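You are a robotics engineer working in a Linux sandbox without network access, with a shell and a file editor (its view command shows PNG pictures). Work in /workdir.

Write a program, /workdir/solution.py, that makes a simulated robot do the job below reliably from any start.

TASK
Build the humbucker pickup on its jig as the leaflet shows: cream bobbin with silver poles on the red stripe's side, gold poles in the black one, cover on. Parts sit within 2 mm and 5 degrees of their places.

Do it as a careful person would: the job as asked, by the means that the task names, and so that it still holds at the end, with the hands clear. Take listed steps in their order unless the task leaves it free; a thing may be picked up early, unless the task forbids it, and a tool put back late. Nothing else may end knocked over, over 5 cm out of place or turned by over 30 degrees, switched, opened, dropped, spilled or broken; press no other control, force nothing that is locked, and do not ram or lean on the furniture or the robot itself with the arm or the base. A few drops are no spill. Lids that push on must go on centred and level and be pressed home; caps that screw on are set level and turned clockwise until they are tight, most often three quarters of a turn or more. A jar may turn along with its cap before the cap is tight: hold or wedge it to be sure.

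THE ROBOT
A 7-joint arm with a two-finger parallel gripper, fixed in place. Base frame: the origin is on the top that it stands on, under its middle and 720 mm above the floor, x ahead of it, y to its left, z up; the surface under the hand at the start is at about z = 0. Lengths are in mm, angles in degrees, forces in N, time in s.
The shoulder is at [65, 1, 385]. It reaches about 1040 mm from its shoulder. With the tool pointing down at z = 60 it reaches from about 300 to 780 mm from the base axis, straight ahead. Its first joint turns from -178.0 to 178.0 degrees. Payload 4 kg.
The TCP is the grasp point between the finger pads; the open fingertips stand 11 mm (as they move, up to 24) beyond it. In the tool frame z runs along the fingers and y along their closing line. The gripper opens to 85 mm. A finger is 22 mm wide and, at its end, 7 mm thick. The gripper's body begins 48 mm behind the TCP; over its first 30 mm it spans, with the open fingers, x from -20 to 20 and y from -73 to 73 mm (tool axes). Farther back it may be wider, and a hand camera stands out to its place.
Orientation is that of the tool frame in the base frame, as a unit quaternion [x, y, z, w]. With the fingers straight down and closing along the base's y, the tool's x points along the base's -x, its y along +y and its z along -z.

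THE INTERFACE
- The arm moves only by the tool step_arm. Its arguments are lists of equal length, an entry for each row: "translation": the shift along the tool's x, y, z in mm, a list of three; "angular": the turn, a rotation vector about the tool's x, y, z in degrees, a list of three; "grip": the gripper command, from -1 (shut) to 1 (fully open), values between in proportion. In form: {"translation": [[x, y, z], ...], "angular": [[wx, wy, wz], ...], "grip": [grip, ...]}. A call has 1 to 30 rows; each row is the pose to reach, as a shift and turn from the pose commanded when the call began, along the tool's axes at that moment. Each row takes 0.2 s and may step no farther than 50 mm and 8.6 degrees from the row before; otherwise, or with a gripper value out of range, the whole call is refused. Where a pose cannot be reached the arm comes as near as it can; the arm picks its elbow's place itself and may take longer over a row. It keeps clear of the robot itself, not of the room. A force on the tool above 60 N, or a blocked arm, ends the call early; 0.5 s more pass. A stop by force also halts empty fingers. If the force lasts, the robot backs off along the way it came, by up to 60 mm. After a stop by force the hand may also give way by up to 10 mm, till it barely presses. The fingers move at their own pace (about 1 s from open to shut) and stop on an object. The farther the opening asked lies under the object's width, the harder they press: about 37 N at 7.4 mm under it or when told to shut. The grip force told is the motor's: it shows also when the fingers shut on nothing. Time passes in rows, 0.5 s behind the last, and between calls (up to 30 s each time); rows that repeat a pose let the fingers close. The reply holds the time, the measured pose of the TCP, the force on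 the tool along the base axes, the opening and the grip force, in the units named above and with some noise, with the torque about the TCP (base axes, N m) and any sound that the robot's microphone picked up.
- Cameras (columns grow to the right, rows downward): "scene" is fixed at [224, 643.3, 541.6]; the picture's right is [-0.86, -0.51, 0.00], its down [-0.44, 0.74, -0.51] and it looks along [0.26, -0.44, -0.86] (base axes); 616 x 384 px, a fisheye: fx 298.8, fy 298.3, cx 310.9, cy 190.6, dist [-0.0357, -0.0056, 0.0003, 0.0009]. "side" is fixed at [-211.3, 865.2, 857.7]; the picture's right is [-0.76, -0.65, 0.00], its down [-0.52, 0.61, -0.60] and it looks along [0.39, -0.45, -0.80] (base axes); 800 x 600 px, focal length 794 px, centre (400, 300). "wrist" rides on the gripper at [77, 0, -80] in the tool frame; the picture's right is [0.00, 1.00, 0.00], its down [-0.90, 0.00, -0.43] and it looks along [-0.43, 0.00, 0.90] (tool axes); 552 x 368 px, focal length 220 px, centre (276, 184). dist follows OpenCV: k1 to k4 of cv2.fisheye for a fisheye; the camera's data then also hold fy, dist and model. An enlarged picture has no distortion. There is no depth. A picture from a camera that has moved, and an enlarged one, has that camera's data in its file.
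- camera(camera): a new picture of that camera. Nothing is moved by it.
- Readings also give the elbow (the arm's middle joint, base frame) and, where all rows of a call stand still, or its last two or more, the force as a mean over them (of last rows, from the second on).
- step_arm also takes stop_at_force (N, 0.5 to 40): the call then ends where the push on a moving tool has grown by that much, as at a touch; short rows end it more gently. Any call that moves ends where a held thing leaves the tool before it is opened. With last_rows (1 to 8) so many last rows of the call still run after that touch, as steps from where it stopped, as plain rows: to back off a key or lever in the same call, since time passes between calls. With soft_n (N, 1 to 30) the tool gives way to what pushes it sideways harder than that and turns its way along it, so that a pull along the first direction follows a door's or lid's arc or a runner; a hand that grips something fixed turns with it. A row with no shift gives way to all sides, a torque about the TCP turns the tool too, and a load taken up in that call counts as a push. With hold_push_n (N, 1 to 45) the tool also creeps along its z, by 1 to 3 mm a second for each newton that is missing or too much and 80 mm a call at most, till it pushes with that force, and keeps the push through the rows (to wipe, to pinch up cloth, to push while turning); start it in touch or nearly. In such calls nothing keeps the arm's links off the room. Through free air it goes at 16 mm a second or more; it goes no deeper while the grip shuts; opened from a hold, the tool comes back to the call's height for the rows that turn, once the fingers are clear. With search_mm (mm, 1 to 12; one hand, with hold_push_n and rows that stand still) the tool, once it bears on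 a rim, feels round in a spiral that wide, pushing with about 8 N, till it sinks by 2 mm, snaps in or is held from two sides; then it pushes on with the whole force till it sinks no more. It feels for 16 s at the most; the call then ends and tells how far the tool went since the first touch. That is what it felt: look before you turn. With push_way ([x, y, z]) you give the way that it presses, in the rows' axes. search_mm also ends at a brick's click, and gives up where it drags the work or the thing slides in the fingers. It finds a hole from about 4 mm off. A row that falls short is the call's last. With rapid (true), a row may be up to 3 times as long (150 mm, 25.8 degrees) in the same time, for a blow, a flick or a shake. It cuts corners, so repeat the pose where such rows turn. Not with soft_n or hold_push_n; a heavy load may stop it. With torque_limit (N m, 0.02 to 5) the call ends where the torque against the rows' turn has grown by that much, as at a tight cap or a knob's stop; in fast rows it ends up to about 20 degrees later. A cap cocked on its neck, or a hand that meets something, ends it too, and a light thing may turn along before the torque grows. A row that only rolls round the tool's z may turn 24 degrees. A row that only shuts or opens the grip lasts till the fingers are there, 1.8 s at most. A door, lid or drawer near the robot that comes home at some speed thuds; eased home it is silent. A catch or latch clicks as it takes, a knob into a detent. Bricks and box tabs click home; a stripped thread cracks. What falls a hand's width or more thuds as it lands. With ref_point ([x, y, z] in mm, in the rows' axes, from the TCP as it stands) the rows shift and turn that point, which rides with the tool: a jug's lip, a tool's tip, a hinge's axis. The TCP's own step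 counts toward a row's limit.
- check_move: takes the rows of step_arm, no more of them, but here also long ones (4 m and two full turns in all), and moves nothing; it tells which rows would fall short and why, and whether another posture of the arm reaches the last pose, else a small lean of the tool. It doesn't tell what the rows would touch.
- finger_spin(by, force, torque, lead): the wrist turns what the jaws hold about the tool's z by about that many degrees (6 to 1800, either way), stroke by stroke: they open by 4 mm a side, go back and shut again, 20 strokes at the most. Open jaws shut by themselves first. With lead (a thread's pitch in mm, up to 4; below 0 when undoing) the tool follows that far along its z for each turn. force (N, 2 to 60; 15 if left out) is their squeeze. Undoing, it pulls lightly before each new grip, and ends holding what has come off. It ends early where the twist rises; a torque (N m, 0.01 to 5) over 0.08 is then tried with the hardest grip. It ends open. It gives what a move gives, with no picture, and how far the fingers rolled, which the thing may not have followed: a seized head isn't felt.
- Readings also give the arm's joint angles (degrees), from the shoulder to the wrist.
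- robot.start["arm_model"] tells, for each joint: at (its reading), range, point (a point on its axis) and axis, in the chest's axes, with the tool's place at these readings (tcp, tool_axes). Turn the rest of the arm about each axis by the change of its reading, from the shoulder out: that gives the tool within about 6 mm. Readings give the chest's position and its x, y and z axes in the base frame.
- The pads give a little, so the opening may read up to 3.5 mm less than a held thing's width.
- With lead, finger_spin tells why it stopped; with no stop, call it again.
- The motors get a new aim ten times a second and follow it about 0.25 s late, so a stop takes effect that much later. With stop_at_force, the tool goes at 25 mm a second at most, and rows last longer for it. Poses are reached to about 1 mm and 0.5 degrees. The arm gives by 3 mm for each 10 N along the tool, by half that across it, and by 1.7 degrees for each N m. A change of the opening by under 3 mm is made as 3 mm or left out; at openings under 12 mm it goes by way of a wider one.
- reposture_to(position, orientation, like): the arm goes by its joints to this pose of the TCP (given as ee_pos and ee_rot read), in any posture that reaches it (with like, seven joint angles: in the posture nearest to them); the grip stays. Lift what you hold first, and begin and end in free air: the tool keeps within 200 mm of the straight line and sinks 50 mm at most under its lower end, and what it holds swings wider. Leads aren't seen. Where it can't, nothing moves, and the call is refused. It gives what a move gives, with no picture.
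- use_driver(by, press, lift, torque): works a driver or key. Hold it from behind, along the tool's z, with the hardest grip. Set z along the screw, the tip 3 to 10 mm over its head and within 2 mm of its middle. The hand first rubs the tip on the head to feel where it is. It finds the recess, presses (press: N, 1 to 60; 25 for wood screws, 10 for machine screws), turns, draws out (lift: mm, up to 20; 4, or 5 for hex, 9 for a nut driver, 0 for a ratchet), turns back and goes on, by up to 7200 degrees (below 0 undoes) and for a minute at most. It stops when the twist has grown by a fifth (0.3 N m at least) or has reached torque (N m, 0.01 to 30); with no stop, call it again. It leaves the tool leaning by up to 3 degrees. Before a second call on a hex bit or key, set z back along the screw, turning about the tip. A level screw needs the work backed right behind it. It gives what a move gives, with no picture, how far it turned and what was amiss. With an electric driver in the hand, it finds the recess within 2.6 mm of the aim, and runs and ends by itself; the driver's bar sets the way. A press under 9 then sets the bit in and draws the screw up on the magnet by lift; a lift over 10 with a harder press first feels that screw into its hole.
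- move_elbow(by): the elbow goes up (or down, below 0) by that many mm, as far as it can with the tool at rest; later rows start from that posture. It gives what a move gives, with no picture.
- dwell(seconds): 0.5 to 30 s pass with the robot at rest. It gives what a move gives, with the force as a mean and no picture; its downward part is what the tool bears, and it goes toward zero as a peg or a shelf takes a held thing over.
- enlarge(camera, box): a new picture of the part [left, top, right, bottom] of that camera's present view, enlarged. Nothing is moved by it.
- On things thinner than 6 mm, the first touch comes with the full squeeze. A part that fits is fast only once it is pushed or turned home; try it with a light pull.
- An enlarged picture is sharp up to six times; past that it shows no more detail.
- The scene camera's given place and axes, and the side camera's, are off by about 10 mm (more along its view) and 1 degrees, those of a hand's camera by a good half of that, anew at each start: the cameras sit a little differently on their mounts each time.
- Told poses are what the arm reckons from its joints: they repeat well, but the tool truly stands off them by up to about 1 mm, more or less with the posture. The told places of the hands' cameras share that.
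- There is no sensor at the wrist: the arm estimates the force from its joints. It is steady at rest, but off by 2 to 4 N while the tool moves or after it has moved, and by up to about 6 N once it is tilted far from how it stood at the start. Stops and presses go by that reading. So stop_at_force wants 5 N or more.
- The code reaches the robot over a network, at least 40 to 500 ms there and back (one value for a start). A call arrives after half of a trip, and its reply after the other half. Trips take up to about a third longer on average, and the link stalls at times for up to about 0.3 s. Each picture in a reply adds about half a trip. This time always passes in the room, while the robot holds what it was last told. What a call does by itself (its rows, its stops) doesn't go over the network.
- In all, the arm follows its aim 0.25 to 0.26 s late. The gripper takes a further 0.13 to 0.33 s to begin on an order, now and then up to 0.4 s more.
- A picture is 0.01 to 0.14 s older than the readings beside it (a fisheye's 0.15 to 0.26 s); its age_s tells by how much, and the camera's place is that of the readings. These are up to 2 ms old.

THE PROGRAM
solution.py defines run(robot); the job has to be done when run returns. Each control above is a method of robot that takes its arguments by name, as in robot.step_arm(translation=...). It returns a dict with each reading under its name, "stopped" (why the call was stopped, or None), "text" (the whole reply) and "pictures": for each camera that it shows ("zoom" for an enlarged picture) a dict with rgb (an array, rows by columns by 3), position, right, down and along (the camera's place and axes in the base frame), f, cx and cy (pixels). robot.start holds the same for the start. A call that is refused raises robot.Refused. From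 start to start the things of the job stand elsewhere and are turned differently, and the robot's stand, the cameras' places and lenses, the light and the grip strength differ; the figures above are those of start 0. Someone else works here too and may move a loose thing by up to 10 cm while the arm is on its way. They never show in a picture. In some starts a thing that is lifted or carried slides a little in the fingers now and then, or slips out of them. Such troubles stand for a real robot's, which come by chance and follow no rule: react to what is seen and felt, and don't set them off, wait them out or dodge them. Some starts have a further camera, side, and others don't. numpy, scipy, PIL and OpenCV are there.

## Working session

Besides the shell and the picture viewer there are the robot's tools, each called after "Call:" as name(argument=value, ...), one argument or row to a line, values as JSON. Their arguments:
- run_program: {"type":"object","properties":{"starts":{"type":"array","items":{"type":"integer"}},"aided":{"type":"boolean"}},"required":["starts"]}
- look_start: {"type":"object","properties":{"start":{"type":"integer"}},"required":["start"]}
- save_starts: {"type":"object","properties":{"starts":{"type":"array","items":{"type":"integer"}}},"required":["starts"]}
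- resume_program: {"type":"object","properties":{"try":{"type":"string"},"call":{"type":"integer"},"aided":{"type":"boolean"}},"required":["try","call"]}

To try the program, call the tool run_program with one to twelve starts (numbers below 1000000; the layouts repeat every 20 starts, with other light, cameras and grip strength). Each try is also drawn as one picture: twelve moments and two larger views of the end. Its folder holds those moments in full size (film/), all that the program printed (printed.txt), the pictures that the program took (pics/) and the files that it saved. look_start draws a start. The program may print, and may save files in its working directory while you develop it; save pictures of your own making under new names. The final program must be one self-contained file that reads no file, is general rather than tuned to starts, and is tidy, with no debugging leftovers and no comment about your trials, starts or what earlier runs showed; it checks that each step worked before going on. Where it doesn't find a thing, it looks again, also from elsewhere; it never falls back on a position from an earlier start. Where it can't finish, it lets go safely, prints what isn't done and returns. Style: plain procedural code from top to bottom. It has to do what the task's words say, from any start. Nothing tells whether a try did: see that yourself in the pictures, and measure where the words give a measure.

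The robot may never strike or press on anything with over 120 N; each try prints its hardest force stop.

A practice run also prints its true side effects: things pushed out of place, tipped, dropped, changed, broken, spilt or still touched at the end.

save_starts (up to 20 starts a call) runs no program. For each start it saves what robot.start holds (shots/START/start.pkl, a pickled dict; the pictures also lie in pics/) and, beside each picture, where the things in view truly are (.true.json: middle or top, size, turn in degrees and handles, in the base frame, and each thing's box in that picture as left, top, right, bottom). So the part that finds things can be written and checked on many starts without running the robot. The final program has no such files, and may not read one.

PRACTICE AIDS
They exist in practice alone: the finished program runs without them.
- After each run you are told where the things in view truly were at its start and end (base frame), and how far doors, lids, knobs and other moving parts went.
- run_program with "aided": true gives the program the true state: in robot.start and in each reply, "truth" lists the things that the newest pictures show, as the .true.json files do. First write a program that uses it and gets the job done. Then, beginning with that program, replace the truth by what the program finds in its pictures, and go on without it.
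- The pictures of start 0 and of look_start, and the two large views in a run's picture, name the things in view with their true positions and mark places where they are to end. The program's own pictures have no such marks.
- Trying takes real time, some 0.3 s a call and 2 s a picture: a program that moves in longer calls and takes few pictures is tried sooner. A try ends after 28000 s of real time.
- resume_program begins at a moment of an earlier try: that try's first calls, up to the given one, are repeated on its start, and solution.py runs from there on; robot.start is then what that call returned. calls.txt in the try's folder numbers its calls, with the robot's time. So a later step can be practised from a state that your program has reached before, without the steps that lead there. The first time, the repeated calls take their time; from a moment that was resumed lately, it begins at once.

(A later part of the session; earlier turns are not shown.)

```bash
cd /workdir && sed -n 600,1200p solution.py
```

```text
            plan = shift(*middle_of(part.shape, part.pose)) @ turn(z=yaw_of(part.pose))
            inside = (np.abs(apply(inv(plan), points)[..., :2]) < np.array(SIZE[part.shape][:2]) / 2).all(-1)
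            height[inside] = np.maximum(height[inside], round(part.pose[2, 3]))
    return height


def behind_leaflet(cell, points):
    local = apply(inv(cell.leaflet), points)
    return (local[..., 1] > -3) & (np.abs(local[..., 0]) < LEAFLET_WIDTH / 2 + 10)


# ---------------------------------------------------------------- moving

def note(cell, reply):
    """Keeps the readings of a reply."""
    cell.tool = shift(*reply["ee_pos"])
    cell.tool[:3, :3] = Rotation.from_quat(reply["ee_rot"]).as_matrix()
    cell.reading = reply
    return reply


def as_rows(cell, poses):
    rows = np.array([to_vector(inv(cell.aim) @ pose) for pose in poses])
    for before, row in zip(rows, rows[1:]):
        if norm(row[3:] - before[3:]) > 180:
            row[3:] *= 1 - 360 / max(norm(row[3:]), 1e-6)
    return dict(translation=rows[:, :3].tolist(), angular=rows[:, 3:].tolist(),
                grip=[2 * cell.opening / FULL_OPENING - 1] * len(rows))


def send(cell, poses, **options):
    """Runs the poses as rows and tells why they were stopped, if they were.

    Rows count from the commanded pose, which is not told: it is carried along and averaged with
    the readings, which scatter round it."""
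    for first in range(0, len(poses), 20):
        chunk = poses[first:first + 20]
        reply = note(cell, cell.robot.step_arm(**as_rows(cell, chunk), **options))
        miss = to_vector(inv(chunk[-1]) @ cell.tool)
        unloaded = norm(reply["force"]) < 7
        fell_short = norm(miss[:3]) > (4 if unloaded else 20) or norm(miss[3:]) > 4
        if reply["stopped"] or fell_short or "hold_push_n" in options:
            cell.aim, cell.readings = cell.tool, 1
            return reply["stopped"] or ("the arm fell short" if fell_short else None)
        cell.readings += 1
        cell.aim = chunk[-1] @ from_vector(miss * max(0.15, 1 / cell.readings) * unloaded)
    return None


def line_to(start, goal, step, swing=6.0):
    change = to_vector(inv(start) @ goal)
    count = int(np.ceil(max(norm(change[:3]) / step, norm(change[3:]) / swing, 1e-6)))
    return [start @ from_vector(change * (k + 1) / count) for k in range(count)]


def glide(cell, goal, step=12.0, **options):
    """Goes straight to a pose near by."""
    return send(cell, line_to(cell.aim, goal, step) + [goal], **options)


def set_opening(cell, opening):
    cell.opening = float(np.clip(opening, 0, FULL_OPENING))
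    if abs(cell.reading["grip_width"] - cell.opening) > 1:
        send(cell, [cell.aim] * 4)


def rise(cell, height):
    """Backs straight up until the TCP is at least this high."""
    if cell.aim[2, 3] < height:
        glide(cell, shift(z=height - cell.aim[2, 3]) @ cell.aim, 25)


def to_polar(pose):
    """Radius, bearing and height of the TCP, the tool's lean, and its yaw from straight outward."""
    x, y, z = pose[:3, 3] - [*SHOULDER[:2], 0]
    bearing = np.degrees(np.arctan2(y, x))
    local = turn(z=-bearing) @ pose
    lean = align(np.array([0.0, 0.0, -1.0]), local[:3, 2])
    return np.r_[np.hypot(x, y), bearing, z, to_vector(lean)[3:5], yaw_of(inv(lean) @ local)]


def from_polar(polar):
    radius, bearing, z, lean_x, lean_y, yaw = polar
    return (shift(*SHOULDER[:2]) @ turn(z=bearing) @ shift(radius, 0, z) @ turn(lean_x, lean_y)
            @ pointing_down((0, 0, 0), yaw))


def strain(pose, slack=0.0):
    """How awkward the pose is for the arm: 0 when easy, infinite when out of reach."""
    stretch = norm(apply(pose, (0, 0, -WRIST_TO_TCP)) - SHOULDER)
    _, _, _, lean_x, lean_y, yaw = to_polar(pose)
    if not 262 - slack < stretch < 716 + slack or abs(yaw) > 155 + slack:
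        return np.inf
    return (max(0, 290 - stretch, stretch - 690) / 30 + max(0, abs(yaw) + abs(lean_x) / 2 - 90) / 30
            + max(0, -lean_y - 30) * max(0, stretch - 600) / 3000)


def sweep(start, goal, step):
    """The poses on a way round the shoulder, on which the wrist never passes its stop."""
    a, b = to_polar(start), to_polar(goal)
    change = b - a
    length = norm([change[0], np.radians(change[1]) * max(a[0], b[0]), change[2]])
    swing = norm(change[3:5]) + abs(change[5]) + abs(change[1])
    count = int(np.ceil(max(length / step, swing / 7.5, 1e-6)))
    return [from_polar(a + change * (k + 1) / count) for k in range(count)]


def route(cell, goal):
    """The lowest free way to the goal, as rows; None if there is none."""
    start, blocks = cell.aim, obstacles(cell)
    balls = hand_balls(round(cell.reading["grip_width"]), 8)
    if cell.held:
        balls = np.vstack([balls, load_balls(cell.held.shape, cell.held.in_hand)])
    needed = min(9.0, clearance(blocks, balls, [start, goal]) - 0.7)
    step = 22 if cell.held else 40
    front = np.zeros(3) if cell.board is None else -cell.board[:3, 1]
    lowest = min(start[2, 3], goal[2, 3])
    for lift, pull in product((None, 0, 15, 30, 50, 80, 130, 220), (0, 60, 130)):
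        if lift is None and (pull or cell.held or lowest < 100):
            continue
        stops = [start, goal]
        if lift is not None:
            level = max(start[2, 3], goal[2, 3], lowest + lift)
            raised = [shift(z=level - end[2, 3]) @ end for end in stops]
            stops = [start, raised[0], *[shift(*front * pull) @ end for end in raised], raised[1], goal]
        legs = [(a, b) for a, b in zip(stops, stops[1:]) if not np.allclose(a, b, atol=1e-3)]
        checked = [goal] + [pose for a, b in legs for pose in sweep(a, b, 12)]
        if all(strain(pose, 12) < np.inf or norm(pose - start) < 60 for pose in checked) \
                and clearance(blocks, balls, checked) > needed:
            return [pose for a, b in legs for pose in sweep(a, b, step) + [b]] or [goal]
    return None


def arm_can(cell, poses):
    """Asks the robot whether it gets through these poses."""
    stride = int(np.ceil(len(poses) / 28))
    try:
        return "fall short" not in cell.robot.check_move(**as_rows(cell, poses[::-stride][::-1]))["text"]
    except cell.robot.Refused:
        return False


def swing_to(cell, bearing):
    """Turns the arm to this bearing, high over the bench; over the robot's mast if that is in the way."""
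    rise(cell, 340)
    away = to_polar(cell.aim)[1]
    away += 30 * np.sign(away - bearing)
    past = np.clip(bearing, away - 80, away + 80)
    over = [(420, away, 340, 0, 0, 0), (460, away, 1050, 0, -90, 0), (460, past, 1050, 0, -90, 0),
            (420, past, 340, 0, 0, 0)]
    for polars in ([(420, bearing, 340, 0, 0, 0)], over):
        stops = [cell.aim] + [from_polar(polar) for polar in polars]
        rows = [pose for a, b in zip(stops, stops[1:]) for pose in sweep(a, b, 40) + [b]]
        if arm_can(cell, rows):
            send(cell, rows)
            return


def raise_elbow(cell):
    """Brings an elbow that has swung aside back over the arm, where it leaves the wrist most room."""
    arm = apply(cell.tool, (0, 0, -WRIST_TO_TCP)) - SHOULDER
    elbow = np.array(cell.reading["elbow"]) - SHOULDER
    side = np.cross(arm, (0, 0, 1))
    if abs(elbow @ side) > 0.5 * norm(np.cross(arm, elbow)) * norm(side) / norm(arm):
        note(cell, cell.robot.move_elbow(by=150))
        cell.aim, cell.readings = cell.tool, 1


def travel(cell, plans):
    """Goes to the stop of the first plan that the arm can follow to its goal, and returns that plan."""
    raise_elbow(cell)
    barred = []
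    for plan in plans:
        if any(alike(plan.goal, goal, 25, 7) for goal in barred):
            continue
        rows = route(cell, plan.stop)
        if rows is not None and arm_can(cell, rows + [plan.goal]):
            stopped = send(cell, rows + [plan.stop])
            if stopped:
                raise Trouble(f"a move was stopped: {stopped}")
            return plan
        barred.append(plan.goal)
        if len(barred) == 30:
            break
    raise Trouble("no free way was found")


def cheapest(plans, surcharge):
    """The plans in the order of their cost plus a surcharge, which is worked out only where needed."""
    queue = [(plan.cost, index, False) for index, plan in enumerate(plans)]
    heapify(queue)
    while queue and queue[0][0] < np.inf:
        cost, index, complete = heappop(queue)
        if complete:
            yield plans[index]
        else:
            heappush(queue, (cost + surcharge(plans[index]), index, True))


# ---------------------------------------------------------------- looking

TOLD_MOUNT = shift(*CAMERA_AT) @ turn(y=-25.47) @ turn(z=90)


def hand_camera(cell, tool):
    """A stand-in for the view that the hand's camera has at this tool pose."""
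    return SimpleNamespace(**{**vars(cell.lens), "pose": tool @ TOLD_MOUNT @ cell.mount,
                              "tool": tool, "opening": cell.reading["grip_width"]})


def snap(cell, corners):
    """A picture from the hand's camera, enlarged so that these points fill it."""
    camera = hand_camera(cell, cell.tool)
    size = np.array(camera.rgb.shape[1::-1], float)
    pixels = np.clip(to_pixels(camera, apply(inv(camera.pose), corners)) + 0.5, 0, size)
    half = size / 2 * np.clip((np.ptp(pixels, axis=0) / size).max(), 1 / 6, 1)
    middle = np.clip((pixels.min(0) + pixels.max(0)) / 2, half, size - half)
    box = np.r_[middle - half, middle + half].round(1).tolist()
    view = make_view(cell.robot.enlarge(camera="wrist", box=box)["pictures"]["zoom"], cell.mount,
                     opening=cell.reading["grip_width"])
    view.tool = view.told @ inv(TOLD_MOUNT)
    return view


def corners_of(frame, half_size):
    return apply(frame, [(x * half_size[0], y * half_size[1], 0) for x in (-1, 1) for y in (-1, 1)])


def viewpoints(cell, corners, offset, yaws):
    """Plans for tool poses, easiest first, that show the corners from about this offset to their middle."""
    middle = corners.mean(0)
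    outward = np.r_[middle[:2] - SHOULDER[:2], 0]
    outward /= norm(outward)
    plans = []
    for (rank, yaw), lean, move, farther in product(enumerate(yaws), (0, -12, 12, -24, 24),
                                                    (0, -0.2, 0.2, -0.4, 0.4), (1, 1.3, 1.7)):
        facing = turn(*np.cross(outward, (0, 0, 1)) * lean) @ pointing_down((0, 0, 0), yaw)
        back = turn(z=yaw)[:3, 0] * 0.18 * offset[2]
        tool = shift(*middle + (offset + back + outward * move * offset[2]) * farther) @ facing @ shift(*-CAMERA_AT)
        cost = strain(tool) + rank * 0.3 + abs(lean) / 15 + abs(move) * 4 + (farther - 1) * 4
        plans.append(SimpleNamespace(cost=cost, stop=tool, goal=tool))
    blocks, balls = obstacles(cell), hand_balls(cell.opening, 8)

    def surcharge(plan):
        usable = in_sight(hand_camera(cell, plan.stop), corners).all() and clearance(blocks, balls, plan.stop) > 12
        return 0 if usable else np.inf

    return cheapest(plans, surcharge)


def look(cell, frame, half_size, offset, yaws):
    corners = corners_of(frame, half_size)
    travel(cell, viewpoints(cell, corners, np.array(offset, float), yaws))
    return snap(cell, corners)


def look_twice(cell, frame, half_size, height, slant=0.35):
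    """Two views of a level patch, from over either end of it."""
    yaw = yaw_of(frame)
    yaws = sorted((yaw - 90, yaw + 90), key=lambda option: abs(wrap(option - yaw_of(cell.aim))))
    sides = sorted((-slant, slant), key=lambda side: norm(apply(frame, (side * height, 0, 0)) - cell.aim[:3, 3]))
    return [look(cell, frame, half_size, frame[:3, 0] * side * height + (0, 0, height), yaws + [yaw, yaw + 180])
            for side in sides]


# ---------------------------------------------------------------- the jig, the board, the leaflet

STRIPE_POINTS = segment((-35, -37.1, JIG_BASE), (35, -37.1, JIG_BASE), 9)[:, :3]


def redness(view, jig):
    colour = colour_at(view, apply(jig, STRIPE_POINTS))
    return 0.0 if colour is None else (colour[0] - 2 * colour[1] + colour[2]) / (colour.sum() + 20)


def jig_candidates(view, frame, half_size, step):
    """Scores and poses of jig-like rectangles with a red stripe, the best first."""
    grid = plan_grid(frame, half_size, step, JIG_BASE)
    field = softened(edge_field(view, grid)[0], 0.8)
    score, yaws = match(field, np.vstack([JIG_RIM, JIG_STRIPE[::2], JIG_PLATFORM]), step, range(0, 360, 4))
    found = []
    for index in peaks(score, 8 / step, 0.15, 15):
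        jig = shift(*grid[index][:2]) @ turn(z=yaw_of(frame) + yaws[index])
        red = max(redness(view, jig @ shift(y=y)) for y in (-4, 0, 4))
        if red > 0.15:
            found.append((score[index] + min(red, 0.35), jig))
    return sorted(found, key=lambda candidate: -candidate[0])


def jig_guesses(cell):
    """Where the jig may be: from the first pictures, then from the hand's camera all round."""
    found = [candidate for picture in cell.robot.start["pictures"].values()
             for candidate in jig_candidates(make_view(picture), shift(250), (550, 750), 2.5)[:2]]
    for _, jig in sorted(found, key=lambda candidate: -candidate[0])[:3]:
        yield jig
    bearing = to_polar(cell.aim)[1]
    for target in sorted(range(-120, 121, 40), key=lambda option: abs(option - bearing)):
        swing_to(cell, target)
        frame = shift(*cell.aim[:2, 3]) @ turn(z=target)
        view = snap(cell, corners_of(frame, (250, 400)))
        for _, jig in jig_candidates(view, frame, (330, 450), 2.0)[:1]:
            yield jig


def find_leaflet(view, board):
    """The pose of the middle of the leaflet's front foot: the edge where wood turns to paper."""
    paper = np.log(view.rgb[..., 2] + 25)
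    best = 0.0, board @ shift(0, 140)
    for yaw in np.arange(-20, 20.1, 0.5):
        frame = board @ shift(0, 180) @ turn(z=yaw)
        grid = plan_grid(frame, (400, 70), 2.0, 0.0)
        plan, seen = plan_view(view, paper, grid)
        step = np.clip(plan[3:, :, 0] - plan[:-3, :, 0], 0, 0.4) * seen[3:] * seen[:-3]
        score = cv2.blur(step, (LEAFLET_WIDTH // 2, 2), borderType=cv2.BORDER_CONSTANT)
        row, column = np.unravel_index(score.argmax(), score.shape)
        if score[row, column] > max(best[0], 0.15):
            best = score[row, column], shift(*grid[row + 1, column]) @ turn(z=yaw_of(frame))
    return best[1]


def jig_in_view(view, guess):
    """The jig's pose in the frame of a camera whose own place is known only roughly."""
    results = []
    for _, jig in jig_candidates(view, guess, (115, 90), 1.2)[:2]:
        ray = apply(jig, (0, 0, JIG_BASE)) - view.pose[:3, 3]
        results += [fit("bare jig", shift(*ray / norm(ray) * depth) @ jig, [view], (6, 6, 10, 1.5, 1.5, 3),
                        (7, 5, 3, 2, 1.5, 1)) for depth in (0, -10, 10)]
    jig, quality = max(results, key=lambda result: result[1], default=(guess, 0))
    if quality < 0.5:
        raise Trouble("the jig is not clear in a picture")
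    return inv(view.pose) @ jig


def calibrate(cell, views):
    """Finds the camera's true seat on the hand, and the jig, from views all round the jig."""
    corners = corners_of(shift(z=JIG_BASE), (75, 45))
    rays = [apply(jig_in_view(view, cell.jig), corners) for view in views]

    def poses(change):
        return cell.mount @ from_vector(change), cell.jig @ shift(*change[6:8]) @ turn(z=change[8])

    def misses(change):
        mount, jig = poses(change)
        seen = [apply(inv(view.told @ mount) @ jig, corners) for view in views]
        off = [(a / a[:, 2:] - b / b[:, 2:])[:, :2] * b[:, 2:] for a, b in zip(seen, rays)]
        return np.r_[np.ravel(off), change[:6] / (6, 6, 8, 0.6, 0.6, 0.6)]

    result = least_squares(misses, np.zeros(9))
    if np.abs(result.fun[:-6]).max() > 3.5:
        raise Trouble("the views of the jig do not agree")
    cell.mount, cell.jig = poses(result.x)
    for view in views:
        view.pose = view.told @ cell.mount


def find_station(cell):
    """Finds the jig, the board and the leaflet, and calibrates the hand's camera on the jig."""
    set_opening(cell, FULL_OPENING)
    for guess in jig_guesses(cell):
        swing_to(cell, to_polar(guess)[1])
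        try:
            yaw = yaw_of(guess)
            overview = look(cell, guess @ shift(0, 45), (300, 165), guess[:3, 1] * 10 + (0, 0, 400),
                            (yaw - 90, yaw + 90))
            seen = jig_candidates(overview, guess, (150, 120), 1.5)
            if not seen or seen[0][0] < 0.6:
                continue
            cell.jig = seen[0][1]
            cell.board = cell.jig @ shift(*np.negative(JIG_AT))
            cell.leaflet = find_leaflet(overview, cell.board)
            bearing = to_polar(cell.jig)[1]
            side = np.sign(to_polar(cell.aim)[5])
            views = [look(cell, cell.jig @ shift(z=JIG_BASE), (90, 60), (0, 0, 185),
                          [bearing + side * (yaw + more) for more in (0, -20, 20)]) for yaw in (120, 40, -40, -120)]
            views += look_twice(cell, cell.jig @ shift(z=JIG_BASE), (90, 60), 240, 0.7)
            calibrate(cell, views + [overview])
            cell.board = fit("board", cell.jig @ shift(*np.negative(JIG_AT)), [overview],
                             (10, 10, 0, 0, 0, 3), (8, 5, 3, 2, 1.5))[0]
            cell.leaflet = find_leaflet(overview, cell.board)
            return
        except Trouble:
            cell.jig = cell.board = cell.leaflet = None
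    raise Trouble("the jig was not found")


def new_cell(robot):
    """All that is known of the workplace."""
    cell = SimpleNamespace(robot=robot, opening=FULL_OPENING, readings=1, mount=np.eye(4),
                           lens=make_view(robot.start["pictures"]["wrist"]),
                           jig=None, board=None, leaflet=None, loose=[], built=[], held=None,
                           surveys=0, looked_at=[], mishaps=[], doubt=None)
    note(cell, robot.start)
    cell.aim = cell.tool
    return cell


# ---------------------------------------------------------------- finding loose parts

# A lying pole: its rim and streaks, and crosswise strokes past its ends that count against longer edges.
POLE_SIDE = np.vstack([rectangle(0, 0, 0, SIZE["pole"][2], 2 * POLE_RADIUS, 1, 1)]
                      + [segment((-8, y, 0), (8, y, 0), 8) for y in (-2.5, 0, 2.5)]
                      + [segment((x, -6, 0), (x, 6, 0), 5) for x in (-19, -16, -13, 13, 16, 19)])
FACES = {"plate": np.vstack([PLATE_RIM, PLATE_HOLES]), "bobbin": BOBBIN_FACE,
         "cover": np.vstack([COVER_RIM, COVER_HOLES]), "edgewise": outline("edgewise", np.array([0, 0, 200]))}


def bobbin_name(views, pose):
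    """Tells cream from black by the face's brightness against the whole picture's."""
    face = apply(pose, [(x, y, 0) for x in (-19.2, 0, 19.2) for y in (-6, 0, 6)])
    shades = [colour[1] / np.median(view.rgb[..., 1]) for view in views
              if (colour := colour_at(view, face)) is not None]
    return "cream bobbin" if min(shades, default=0) > 1.1 else "black bobbin"


def goldness(views, pose):
    """How much less blue the pole reflects than the things round it do."""
    skin = apply(pose, np.vstack([arc(0, 0, z, 3, 12)[:, :3] for z in (-1, -3, -6, -9, -12, -15)]))
    around = apply(shift(*middle_of("pole", pose)), arc(0, 0, 0, 17, 24)[:, :3])
    values = []
    for view in views:
        rgb = [sample(view.rgb, to_pixels(view, apply(inv(view.pose), points))) for points in (skin, around)]
        yellow = [np.log((colours[:, 1] + 8) / (colours[:, 2] + 8)) for colours in rgb]
        values.append(np.percentile(yellow[0], 70) - np.median(yellow[1]))
    return float(np.mean(values))


def as_part(shape, pose, quality, views):
    if shape == "pole":
        name = "gold pole" if goldness(views, pose) > 0.3 else "silver pole"
    else:
        name = {"plate": "baseplate", "edgewise": "bobbin", "cover": "cover"}.get(shape) or bobbin_name(views, pose)
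    return SimpleNamespace(name=name, shape=shape, pose=pose, quality=quality, close_up=False, step=None)


def core_of(part):
    """Points well inside a part."""
    length, width, height = SIZE[part.shape]
    return apply(part.pose, list(product(np.linspace(-0.5, 0.5, 5) * max(length - 10, 0),
                                         np.linspace(-0.5, 0.5, 3) * max(width - 21, 0),
                                         np.array([-0.2, -0.5, -0.8]) * height)))


def overlap(part, other):
    gap = distances(part_blocks(other.shape, other.pose)[:1], core_of(part)).min()
    apart = norm(middle_of(part.shape, part.pose) - middle_of(other.shape, other.pose))
    return gap < (2 if part.shape == "pole" else 0) or apart < 7


def within(frame, half_size, part, margin=0.0):
    return (np.abs(apply(inv(frame), middle_of(part.shape, part.pose))[:2]) < np.add(half_size, margin)).all()


def best_apart(parts):
    """Of parts that would take up the same room, keeps the one that is seen best."""
    kept = []
    for part in sorted(parts, key=lambda part: (part.shape == "pole", -part.quality)):
        if not any(overlap(part, other) for other in kept):
            kept.append(part)
    return kept


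def fit_flat_part(shape, guess, views):
    """The best fit of a flat part near this guess, at whatever height and lean it lies."""
    ray = guess[:3, 3] - views[0].pose[:3, 3]
    best = guess, 0.0
    for roll, higher in product((0, -22, 22), (0, -7, 7)):
        start = shift(*ray / ray[2] * higher) @ guess @ turn(x=roll)
        best = max(best, fit(shape, start, views, (5, 5, 6, 12, 8, 4), (4, 3, 2, 1.5, 1, 0.7)),
                   key=lambda result: result[1])
        if best[1] > 0.83:
            break
    return best


def levelled(cell, part):
    """Takes the small errors of height and lean out of a part that lies flat on a level floor."""
    length, width, height = SIZE[part.shape]
    middle = middle_of(part.shape, part.pose)
    if part.shape == "pole" and tilt_of(part.pose) > 78:
        floor = floor_height(cell, apply(part.pose, [(0, 0, -3), (0, 0, 3 - height)])).max()
        if abs(middle[2] - POLE_RADIUS - floor) < 3:
            heading = yaw_of(part.pose @ turn(y=-90))
            part.pose = shift(*middle[:2], floor + POLE_RADIUS) @ turn(z=heading) @ turn(y=90) @ shift(z=height / 2)
    elif part.shape != "pole" and tilt_of(part.pose) < 8:
        sole = box_points((-length / 2.8, -width / 6, 0), (length / 2.8, width / 6, 0), 3)
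        floor = floor_height(cell, apply(part.pose, sole)).max()
        if abs(part.pose[2, 3] - height - floor) < 2.5:
            part.pose = shift(*part.pose[:2, 3], floor + height) @ turn(z=yaw_of(part.pose))
    return part


def find_flat_parts(cell, views, frame, half_size, shapes, levels):
    """The loose parts of these shapes in the patch, with their tops near one of these heights."""
    found = []
    for shape, level, pair in product(sorted(shapes), levels, (views, views[::-1])):
        grid = plan_grid(frame, np.add(half_size, 40), 1.2, level - 4 * (shape == "plate"))
        score, yaws = match(softened(edge_field(pair[0], grid)[0], 0.8), FACES[shape], 1.2, range(0, 180, 3))
        for index in peaks(score, 10, 0.28, 3):
            guess = SimpleNamespace(shape=shape, pose=shift(*grid[index]) @ turn(z=yaw_of(frame) + yaws[index]))
            if not any(part.quality > 0.8 and overlap(guess, part) for part in found):
                found.append(as_part(shape, *fit_flat_part(shape, guess.pose, pair), views))
    return [levelled(cell, part) for part in found if part.quality > 0.5 and within(frame, half_size, part, 15)
            and distances(fixtures(cell), core_of(part)).min() > -2.5
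            and not any(overlap(part, built) for built in cell.built)]


def pole_quality(pose, views):
    """How well all views bear out a pole: its outline, and its top face or the streaks along its side."""
    outlines, marks = [], []
    for view in views:
        if not in_sight(view, apply(pose, [(0, 0, 0), (0, 0, -10)])).all():
            return 0.0
        own, score = fit("pole", pose, [view], (0.6, 0.6, 0, 0, 0, 0), (0.8, 0.5), shift(*middle_of("pole", pose)))
        outlines.append(score)
        if tilt_of(pose) < 10:
            marks.append(support("pole top", own, [view]))
        else:
            streaks = [support("streaks", own @ shift(z=z), [view]) for z in (0, -20, 20)]
            marks.append(streaks[0] - max(0, *streaks[1:]) / 2)
    return (np.mean(outlines) + min(marks)) / 2


def fit_pole(guess, views):
    spread = (1.5, 1.5, 0.5, 0, 0, 0) if tilt_of(guess) < 10 else (2, 2, 2, 8, 8, 8)
    pose = fit("pole", guess, views, spread, (2, 1.5, 1, 0.7, 0.5), shift(*middle_of("pole", guess)))[0]
    return pose, pole_quality(pose, views)


def pole_guesses(cell, views, frame, half_size):
    """Poses of what may be poles, standing, lying or leaning on the surfaces in the patch."""
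    step, length = 0.85, SIZE["pole"][2]
    ground = plan_grid(frame, half_size, step, 0)
    free = ~behind_leaflet(cell, ground)
    surface = np.maximum(floor_height(cell, ground), covered_height(cell, ground)).astype(np.float32)
    lowest, highest = (near(surface, np.ones((21, 21))) for near in (cv2.erode, cv2.dilate))

    def search(edges, height, yaws, allowed, least):
        if not (allowed & free).any():
            return []
        grid = plan_grid(frame, half_size, step, height)
        scores, angles = zip(*(match(softened(edge_field(view, grid)[0], 0.6), edges, step, yaws) for view in views))
        yaw = yaw_of(frame) + np.angle(np.exp(2j * np.radians(angles)).sum(0), deg=True) / 2
        score = (np.mean(scores, axis=0) + np.min(scores, axis=0)) / 2 * (allowed & free)
        return [(index, shift(*grid[index]) @ turn(z=yaw[index])) for index in peaks(score, 6 / step, least, 8)]

    for level in np.unique(surface):
        allowed = cv2.dilate((surface == level).astype(np.uint8), np.ones((7, 7))) > 0
        for _, guess in search(POLE_TOP, level + length, [0], allowed, 0.2):
            yield guess
    for level in np.arange(0, surface.max() + 2.3, 4.5):
        allowed = (lowest < level + 2.3) & (highest > level - 2.3)
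        for index, guess in search(POLE_SIDE, level + POLE_RADIUS, range(0, 180, 12), allowed, 0.2):
            for lean in (0, -35, 35) if highest[index] > lowest[index] else (0,):
                pose = guess @ turn(y=90 + lean) @ shift(z=length / 2)
                if support("streaks", pose, views) > 0.2:
                    yield pose


def known_rings(cell):
    """The middles of the holes and of the fitted poles' tops, which can pass for a loose pole's top."""
    rings = [apply(cell.board, (*hole, RACK_TOP)) for hole in RACK_HOLES]
    rings += [apply(part.pose, (x, 0, 4.9)) for part in cell.built if part.shape == "bobbin" for x in HOLES_X]
    for part in cell.loose + cell.built:
        rows = {"bobbin": (0,), "cover": (-ROW_Y, ROW_Y)}.get(part.shape, ())
        rings += [apply(part.pose, (x, y, 0)) for x in HOLES_X for y in rows]
    return np.array(rings)


def off_line(points, view, target):
    """How near the line of sight to the target passes any of the points."""
    eye = view.pose[:3, 3]
    return min((norm(np.cross(point - eye, target - eye)) / norm(target - eye) for point in points), default=np.inf)


def find_poles(cell, views, frame, half_size):
    """The poles in the patch, without those that would stick in something or repeat a clearer one."""
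    solid = fixtures(cell) + [b for part in cell.loose + cell.built if part.shape != "pole"
                              for b in part_blocks(part.shape, part.pose)]
    fits = [fit_pole(guess, views) for guess in pole_guesses(cell, views, frame, half_size)]
    found = []
    for pose, quality in sorted(fits, key=lambda result: -result[1]):
        if quality < 0.25 or distances(solid, apply(pose, [(0, 0, z) for z in (-5, -7, -9.5)])).min() < 3:
            continue
        if tilt_of(pose) < 10 and all(off_line(known_rings(cell), view, pose[:3, 3]) < 2 for view in views):
            continue
        clearer = [middle_of("pole", part.pose) for part in found]
        if all(off_line(clearer, view, middle_of("pole", pose)) > 6 for view in views):
            found.append(levelled(cell, as_part("pole", pose, quality, views)))
    return best_apart(found)


def missing(cell):
    return [step for step in STEPS if not any(part.step is step for part in cell.built)]


def may_be(name, other):
    """Whether two names can mean the same part; a bobbin on its side is just a "bobbin"."""
    return name in other or other in name


def shortfall(cell, name, least_quality):
```

```bash
cd /workdir && sed -n 1200,1500p solution.py
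```

```text
def shortfall(cell, name, least_quality):
    """How many of the parts of this name that are still needed have not been seen that well."""
    return (sum(may_be(step.name, name) for step in missing(cell))
            - sum(may_be(part.name, name) and part.quality > least_quality for part in cell.loose))


def inspect(cell, patches, half_size, height, slant=0.35, levels=(21, 35, 50)):
    """Looks at these patches of the bench, and renews what is known of the loose parts in them."""
    set_opening(cell, FULL_OPENING)
    seen = []
    for frame in patches:
        try:
            seen.append((look_twice(cell, frame, np.add(half_size, 14), height, slant), frame, half_size))
        except Trouble:
            rise(cell, 150)
    cell.loose = [part for part in cell.loose
                  if not any(within(frame, half_size, part, -3) for _, frame, _ in seen)]
    shapes = {step.shape for step in missing(cell)} - {"pole"}
    for patch in seen:
        cell.loose = best_apart(cell.loose + find_flat_parts(cell, *patch, shapes, levels))
    for patch in seen:
        if shortfall(cell, "bobbin", 0.6) > 0:
            cell.loose = best_apart(cell.loose + find_flat_parts(cell, *patch, ["edgewise"], levels))
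    for patch in seen:
        cell.loose = best_apart(cell.loose + find_poles(cell, *patch))
    cell.loose = [part for part in cell.loose if part.quality > (0.45 if part.shape == "pole" else 0.75)
                  or shortfall(cell, part.name, part.quality) > 0]


def patch_at(cell, point):
    return shift(*point[:2], 15) @ turn(z=yaw_of(cell.board))


def look_closely(cell, point, shape):
    """Inspects the bench round the point; from other angles if it has been inspected before."""
    half_size, height = ((50, 38), 150) if shape == "pole" else ((80, 60), 200)
    repeats = sum(norm(point[:2] - before[:2]) < 15 for before in cell.looked_at)
    cell.looked_at.append(point)
    patch = patch_at(cell, point) @ turn(z=(0, 25, -25, 50, -50)[repeats % 5])
    inspect(cell, [patch], half_size, height, (0.35, 0.25, 0.45)[repeats % 3])
    for part in cell.loose:
        part.close_up |= within(patch, half_size, part, -3)


def survey(cell):
    """Looks over the board and the bench round it; wider and from other places each time."""
    if cell.surveys < 2:
        xs, ys, slant = (205, 0, -205), (-115, 65), 0.35 - 0.1 * cell.surveys
    else:
        stagger = (0, 50, -50, 25, -25)[(cell.surveys - 2) % 5]
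        xs, ys = np.add((300, 100, -100, -300), stagger), np.add((-215, -40, 110), stagger / 2)
        slant = 0.45 - 0.15 * (cell.surveys % 2)
    patches = [cell.board @ shift(x, y, 15) for row, y in enumerate(ys) for x in xs[::(-1) ** row]]
    inspect(cell, patches, (105, 92), 250, slant, (21, 35, 50) if cell.surveys else (21,))
    cell.surveys += 1


def look_for(cell, wanted, point):
    """Looks round this point, and wider if a part like the wanted one has gone from there."""
    look_closely(cell, point, wanted.shape)
    if shortfall(cell, wanted.name, 0.33) > 0:
        inspect(cell, [patch_at(cell, point)], (112, 105), 270)


# ---------------------------------------------------------------- planning grasps and placings

GRIP_DEPTHS = {"plate": (6, 4, 2.4), "bobbin": (8, 4.4, 3.2), "edgewise": (7, 5),
               "pole": (8, 6, 4.2), "cover": (9, 6, 4)}
ENGAGEMENT = {"plate": 8.7, "bobbin": 10.0, "pole": 14.0, "cover": 14.0}
PAD_HALF_WIDTH, TURNING_LEAN, TOPPLING_LEAN = 11.0, 50.0, 46.0
REGRASP_COST = 6.0


def hand_gap(blocks, openings, tools):
    return min(clearance(blocks, hand_balls(opening), tools) for opening in openings)


def way_out(tool):
    """The most upward direction in which the fingers can leave what is between them."""
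    way = np.array([0, 0, 1]) - tool[:3, 1] * tool[2, 1]
    return way / norm(way)


def squared(shape, in_hand, opening):
    """The pose in the hand that a part takes once the jaws have shut on it to this opening."""
    middle = middle_of(shape, in_hand)
    up = in_hand[:3, 2] * (-1 if in_hand[2, 2] > 0 else 1)
    lie = turn(y=np.degrees(np.arctan2(-up[0], -up[2]))) @ turn(x=180)
    if shape == "pole" and opening > 15:
        lie = turn(z=-90) @ turn(y=-90)
    return shift(middle[0], 0, middle[2]) @ lie @ shift(z=SIZE[shape][2] / 2)


def upright_grasps(part):
    """Ways to take a part from above: cost, whether to regrasp, width between the pads, fingertips' pose."""
    _, width, height = SIZE[part.shape]
    if part.shape == "pole":
        yaws, alongs, rolls = range(0, 360, 15), (0, -5, 5), (0,)
    else:
        yaws, alongs = (0, 180), (0, -12, 12, -24, 24)
        rolls = range(-35, 36, 5) if tilt_of(part.pose) > 4 else (0, -6, 6, -12, 12)
    for yaw, along, roll, pitch in product(yaws, alongs, rolls, (0, -8, 8, -16, 16, -24, 24)):
        askew = abs(roll) > 8
        depths = [height / 2 + more for more in (5, 3.5, 2, 0.5)] if askew else GRIP_DEPTHS[part.shape]
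        for rank, depth in enumerate(depths):
            cost = abs(pitch) / 10 + abs(roll) / 5 + abs(along) / max(alongs) * 1.5 + rank * 0.7
            tips = (part.pose @ turn(z=yaw) @ shift(along, 0, -height / 2) @ turn(x=roll)
                    @ shift(z=height / 2 - depth) @ turn(y=pitch) @ turn(x=180))
            yield cost, askew or part.shape == "edgewise", width, tips


def lying_grasps(part):
    """The same for a pole that lies or leans: at a slant by one end, to turn it upright, else square on."""
    middle, width = middle_of("pole", part.pose), SIZE["pole"][1]
    for end, facing, (rank, below) in product((1, -1), (0, 180), enumerate((3.7, 3.0))):
        axis = part.pose[:3, 2] * end
        slope = np.degrees(np.arcsin(axis[2]))
        along_pole = shift(*middle) @ turn(z=np.degrees(np.arctan2(axis[1], axis[0]))) @ turn(y=-slope)
        for lean, corner in product((TURNING_LEAN, TURNING_LEAN + 10, TURNING_LEAN - 5), (4.5, 6, 3)):
            if lean - slope <= TURNING_LEAN + 3:
                cost = abs(lean - TURNING_LEAN) / 8 + abs(corner - 4.5) / 3 + rank + facing / 90
                yield cost, True, width, (along_pole @ shift(corner, 0, -below) @ turn(y=lean)
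                                          @ shift(-PAD_HALF_WIDTH) @ turn(z=180 - facing) @ turn(x=180))
        for lean, along in product((0, 10, 20), (0, 4, 8)):
            yield (5 + lean / 10 + along / 5 + rank, True, width,
                   along_pole @ shift(along, 0, -below) @ turn(y=lean) @ turn(z=facing) @ turn(x=180))
    yield from pinches(part)


def pinches(part):
    """The same from above, by its ends or askew, for a pole that has rolled against something."""
    skin = apply(part.pose, np.vstack([arc(0, 0, -z, POLE_RADIUS, 24)[:, :3]
                                       for z in np.linspace(0, SIZE["pole"][2], 20)]))
    above = shift(*middle_of("pole", part.pose)) @ turn(z=yaw_of(part.pose @ turn(y=-90)))
    radius, bearing = to_polar(above)[:2]
    lean = turn(*turn(z=bearing)[:3, 1] * np.degrees((np.clip(radius, 272, 705) - radius) / WRIST_TO_TCP))
    for angle, along in product(range(0, 360, 10), np.arange(-15, 15.1, 1.5)):
        pads = above @ turn(z=angle) @ shift(along)
        x, y, _ = apply(inv(pads), skin).T
        between = np.abs(x) < PAD_HALF_WIDTH
        bite = np.ptp(x[between]) if between.any() else 0
        for rank, below in enumerate((3.7, 2.5, 1.5) if bite > 4 else ()):
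            cost = 8 + abs((angle + 45) % 90 - 45) / 15 + max(0, 9 - bite) / 2 + abs(along) / 15 + rank
            tips = pads @ shift(0, (y[between].min() + y[between].max()) / 2, -below) @ turn(x=180)
            tips[:3, :3] = lean[:3, :3] @ tips[:3, :3]
            yield cost, True, round(np.ptp(y[between])), tips


def grasps(cell, part, seat):
    """Plans for taking the part, the best first; those that can seat it at once are preferred."""
    width = SIZE[part.shape][1]
    lying = part.shape == "pole" and tilt_of(part.pose) > 10
    plans = []
    for cost, regrasp, span, tips in (lying_grasps if lying else upright_grasps)(part):
        goal = tips @ shift(z=-tip_reach(width))
        stop = shift(*way_out(goal) * 34) @ goal
        turning = abs(to_polar(goal)[5] - to_polar(cell.aim)[5]) / 400
        cost += strain(goal) + turning + REGRASP_COST * regrasp
        plans.append(SimpleNamespace(cost=cost, goal=goal, stop=stop, regrasp=regrasp, span=span))
    others, itself = obstacles(cell, without=part), part_blocks(part.shape, part.pose)[:1]

    def surcharge(plan):
        way = line_to(plan.stop, plan.goal, 12)
        if strain(plan.stop, 10) == np.inf or hand_gap(others, {width, plan.span}, plan.goal) < 0.6:
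            return np.inf
        gaps = {opening: min(hand_gap(others, [opening], way) + 0.5, hand_gap(itself, [opening], plan.goal) - 0.5, 3.5)
                for opening in (plan.span + spare for spare in (4, 6, 10, 15))}
        plan.opening = max(gaps, key=gaps.get)
        if gaps[plan.opening] < 1.1:
            return np.inf
        later = 3.0 * sum(alike(plan.goal, mishap, 15, 20) for mishap in cell.mishaps)
        if not plan.regrasp:
            in_hand = squared(part.shape, inv(plan.goal) @ part.pose, width)
            later += min([REGRASP_COST] + [placing.cost for placing in placings(cell, part, in_hand, seat)])
        return max(0, 3.5 - gaps[plan.opening]) / 2 + later

    return cheapest(plans, surcharge)


def placings(cell, part, in_hand, seat):
    """Plans for bringing a held part to its seat; play tells how far over it the fingers must stop."""
    width = SIZE[part.shape][1]
    blocks, plans = obstacles(cell, without=part), []
    for yaw in (0, 180, 90, -90) if part.shape == "pole" else (0, 180):
        seated = seat @ turn(z=yaw) @ inv(in_hand)
        if tilt_of(seated) > 30 or strain(seated) == np.inf:
            continue
        for play in np.arange(-3, ENGAGEMENT[part.shape] - 3.9):
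            goal = shift(z=play) @ seated
            if hand_gap(blocks, [width, width + 5], goal) > 0.5:
                plans.append(SimpleNamespace(cost=strain(seated) + (abs(yaw) == 90) * 1.5, yaw=yaw, play=play,
                                             goal=goal, stop=shift(z=ENGAGEMENT[part.shape] + 14) @ seated))
                break
    return sorted(plans, key=lambda plan: plan.cost)


def resting_places(cell, part):
    """Plans for setting a held part down on the board or just before it, upright if the hand can.

    A bobbin on its side is leant over so far that it falls flat."""
    length, width, height = SIZE[part.shape]
    upright = tilt_of(part.in_hand) < 95 - TURNING_LEAN + 3
    lie = shift(z=height) if upright else shift(z=POLE_RADIUS) @ turn(y=90) @ shift(z=height / 2)
    if not upright and (lie @ inv(part.in_hand))[2, 2] > 0:
        lie = lie @ turn(z=180)
    if part.shape == "edgewise":
        lie = shift(y=height / 2) @ turn(x=TOPPLING_LEAN) @ shift(0, width / 2, height)
    load, plans = load_balls(part.shape, part.in_hand), []
    for floor, ys in ((BOARD_TOP, range(-70, 71, 14)), (0, (-140, -160))):
        raised = [b for b in obstacles(cell) if b.top > floor + 1]
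        for x, y in product(range(-230, 231, 20), ys):
            spot = cell.board @ shift(x, y, floor)
            room = min(distances(raised, apply(spot, (0, 0, 3))), 270 - abs(x), abs(abs(y) - 100) + 12)
            cost = (max(0, 45 + length / 3 - room) / 8 + abs(to_polar(spot)[0] - (420 if upright else 500)) / 120
                    + norm(spot[:2, 3] - cell.aim[:2, 3]) / 400 + (floor == 0) * 1.5)
            for yaw in range(0, 360, 30 if upright else 180) if room > width / 2 + 14 else ():
                goal = spot @ turn(z=yaw) @ lie @ inv(part.in_hand)
                if (floor_height(cell, apply(goal, load[:, :3])) == floor).all():
                    plans.append(SimpleNamespace(cost=cost + strain(goal) + abs(to_polar(goal)[5]) / 180,
                                                 goal=goal, stop=shift(z=30) @ goal, raised=raised))

    def surcharge(plan):
        gap = min(hand_gap(plan.raised, [width + 12], plan.goal), clearance(plan.raised, load, plan.goal) - 6)
        return max(0, 12 - gap) / 4 if gap > 4 else np.inf

    return cheapest(plans, surcharge)


# ---------------------------------------------------------------- watching the build

SEEN_WELL = {"plate": 0.4, "bobbin": 0.5, "edgewise": 0.35, "pole": 0.3, "cover": 0.35}


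def surround(shape, pose, margin):
    """The corners of a box round a part."""
    length, width, height = SIZE[shape]
    length = 113 if shape == "plate" else length
    return apply(pose, list(product((-length / 2 - margin, length / 2 + margin),
                                    (-width / 2 - margin, width / 2 + margin), (-height - margin, margin))))


def seat_of(cell, step):
    """Where the step's part belongs. Parts have play on their pins, so a pole goes by its own bobbin."""
    for host in cell.built:
        if step.shape == "pole" and host.shape == "bobbin" and host.step.place[1] == step.place[1]:
            return host.pose @ shift(*np.subtract(step.place, host.step.place))
    return cell.jig @ shift(*step.place)


def move_jig(cell, jig):
    for part in cell.built:
        part.pose = jig @ inv(cell.jig) @ part.pose
    cell.jig = jig


def fit_jig(cell, views):
    """Measures the jig and the parts on it anew; tells whether it is still about where it was."""
    shape = [("jig", np.eye(4))] + [(part.shape, shift(*part.step.place)) for part in cell.built
                                    if part.shape != "pole"]
    covered = hidden_by(cell.built + cell.loose + ([cell.held] if cell.held else []))
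    poles = [b for part in cell.built if part.shape == "pole" for b in part_blocks(part.shape, part.pose)]

    def hidden(eye, points):
        return covered(eye, points) | (distances(poles, points) < 1.5)

    jig = best_fit(shape, [cell.jig @ shift(x) for x in (0, -2, 2)], views, (1.5, 1.5, 0, 0, 0, 1),
                   (2, 1.5, 1, 0.7, 0.5), hidden=hidden)[0]
    alone, quality = fit("jig", jig, views, (1, 1, 1.5, 0.7, 0.7, 0.5), (2, 1.5, 1, 0.7), hidden=hidden)
    if quality < 0.45 or norm(alone[:2, 3] - jig[:2, 3]) > 2.5:
        return False
    cell.jig = jig
    for part in sorted(cell.built, key=lambda part: part.shape == "pole"):
        part.pose = seat_of(cell, part.step)
        if part.shape == "bobbin":
            pose, quality = fit("bobbin", part.pose, views, (1, 1, 0.7, 0, 0, 1), (1.5, 1, 0.7, 0.5, 0.4),
                                hidden=hidden)
            part.pose = pose if quality > SEEN_WELL["bobbin"] else part.pose
    return True


def track_jig(cell):
    """The same from where the hand is."""
    return fit_jig(cell, [snap(cell, corners_of(cell.jig @ shift(z=JIG_BASE), (82, 52)))])


def look_at_jig(cell):
    """Two views of the jig, which is searched for if it has been moved."""
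    for _ in range(3):
        views = look_twice(cell, cell.jig @ shift(z=35), (85, 55), 170, 0.45)
        if fit_jig(cell, views):
            return views
        yaw = yaw_of(cell.board)
        overview = look(cell, cell.jig, (190, 150), (0, 0, 330), (yaw - 90, yaw + 90, yaw, yaw + 180))
        for _, jig in jig_candidates(overview, cell.jig, (150, 150), 1.2)[:1]:
            move_jig(cell, fit("jig", jig, [overview], (3, 3, 0, 0, 0, 3), (3, 2, 1.5, 1))[0])
    raise Trouble("the jig is not where it was")


def fills_hole(seat, views):
    """Tells a pole from its empty hole by the height at which views from either side show a ring."""
    top, hole = (fit(ring, seat, views, (0.8, 0.8, 0.4, 0, 0, 0), (1.5, 1, 0.7, 0.5))[1]
```

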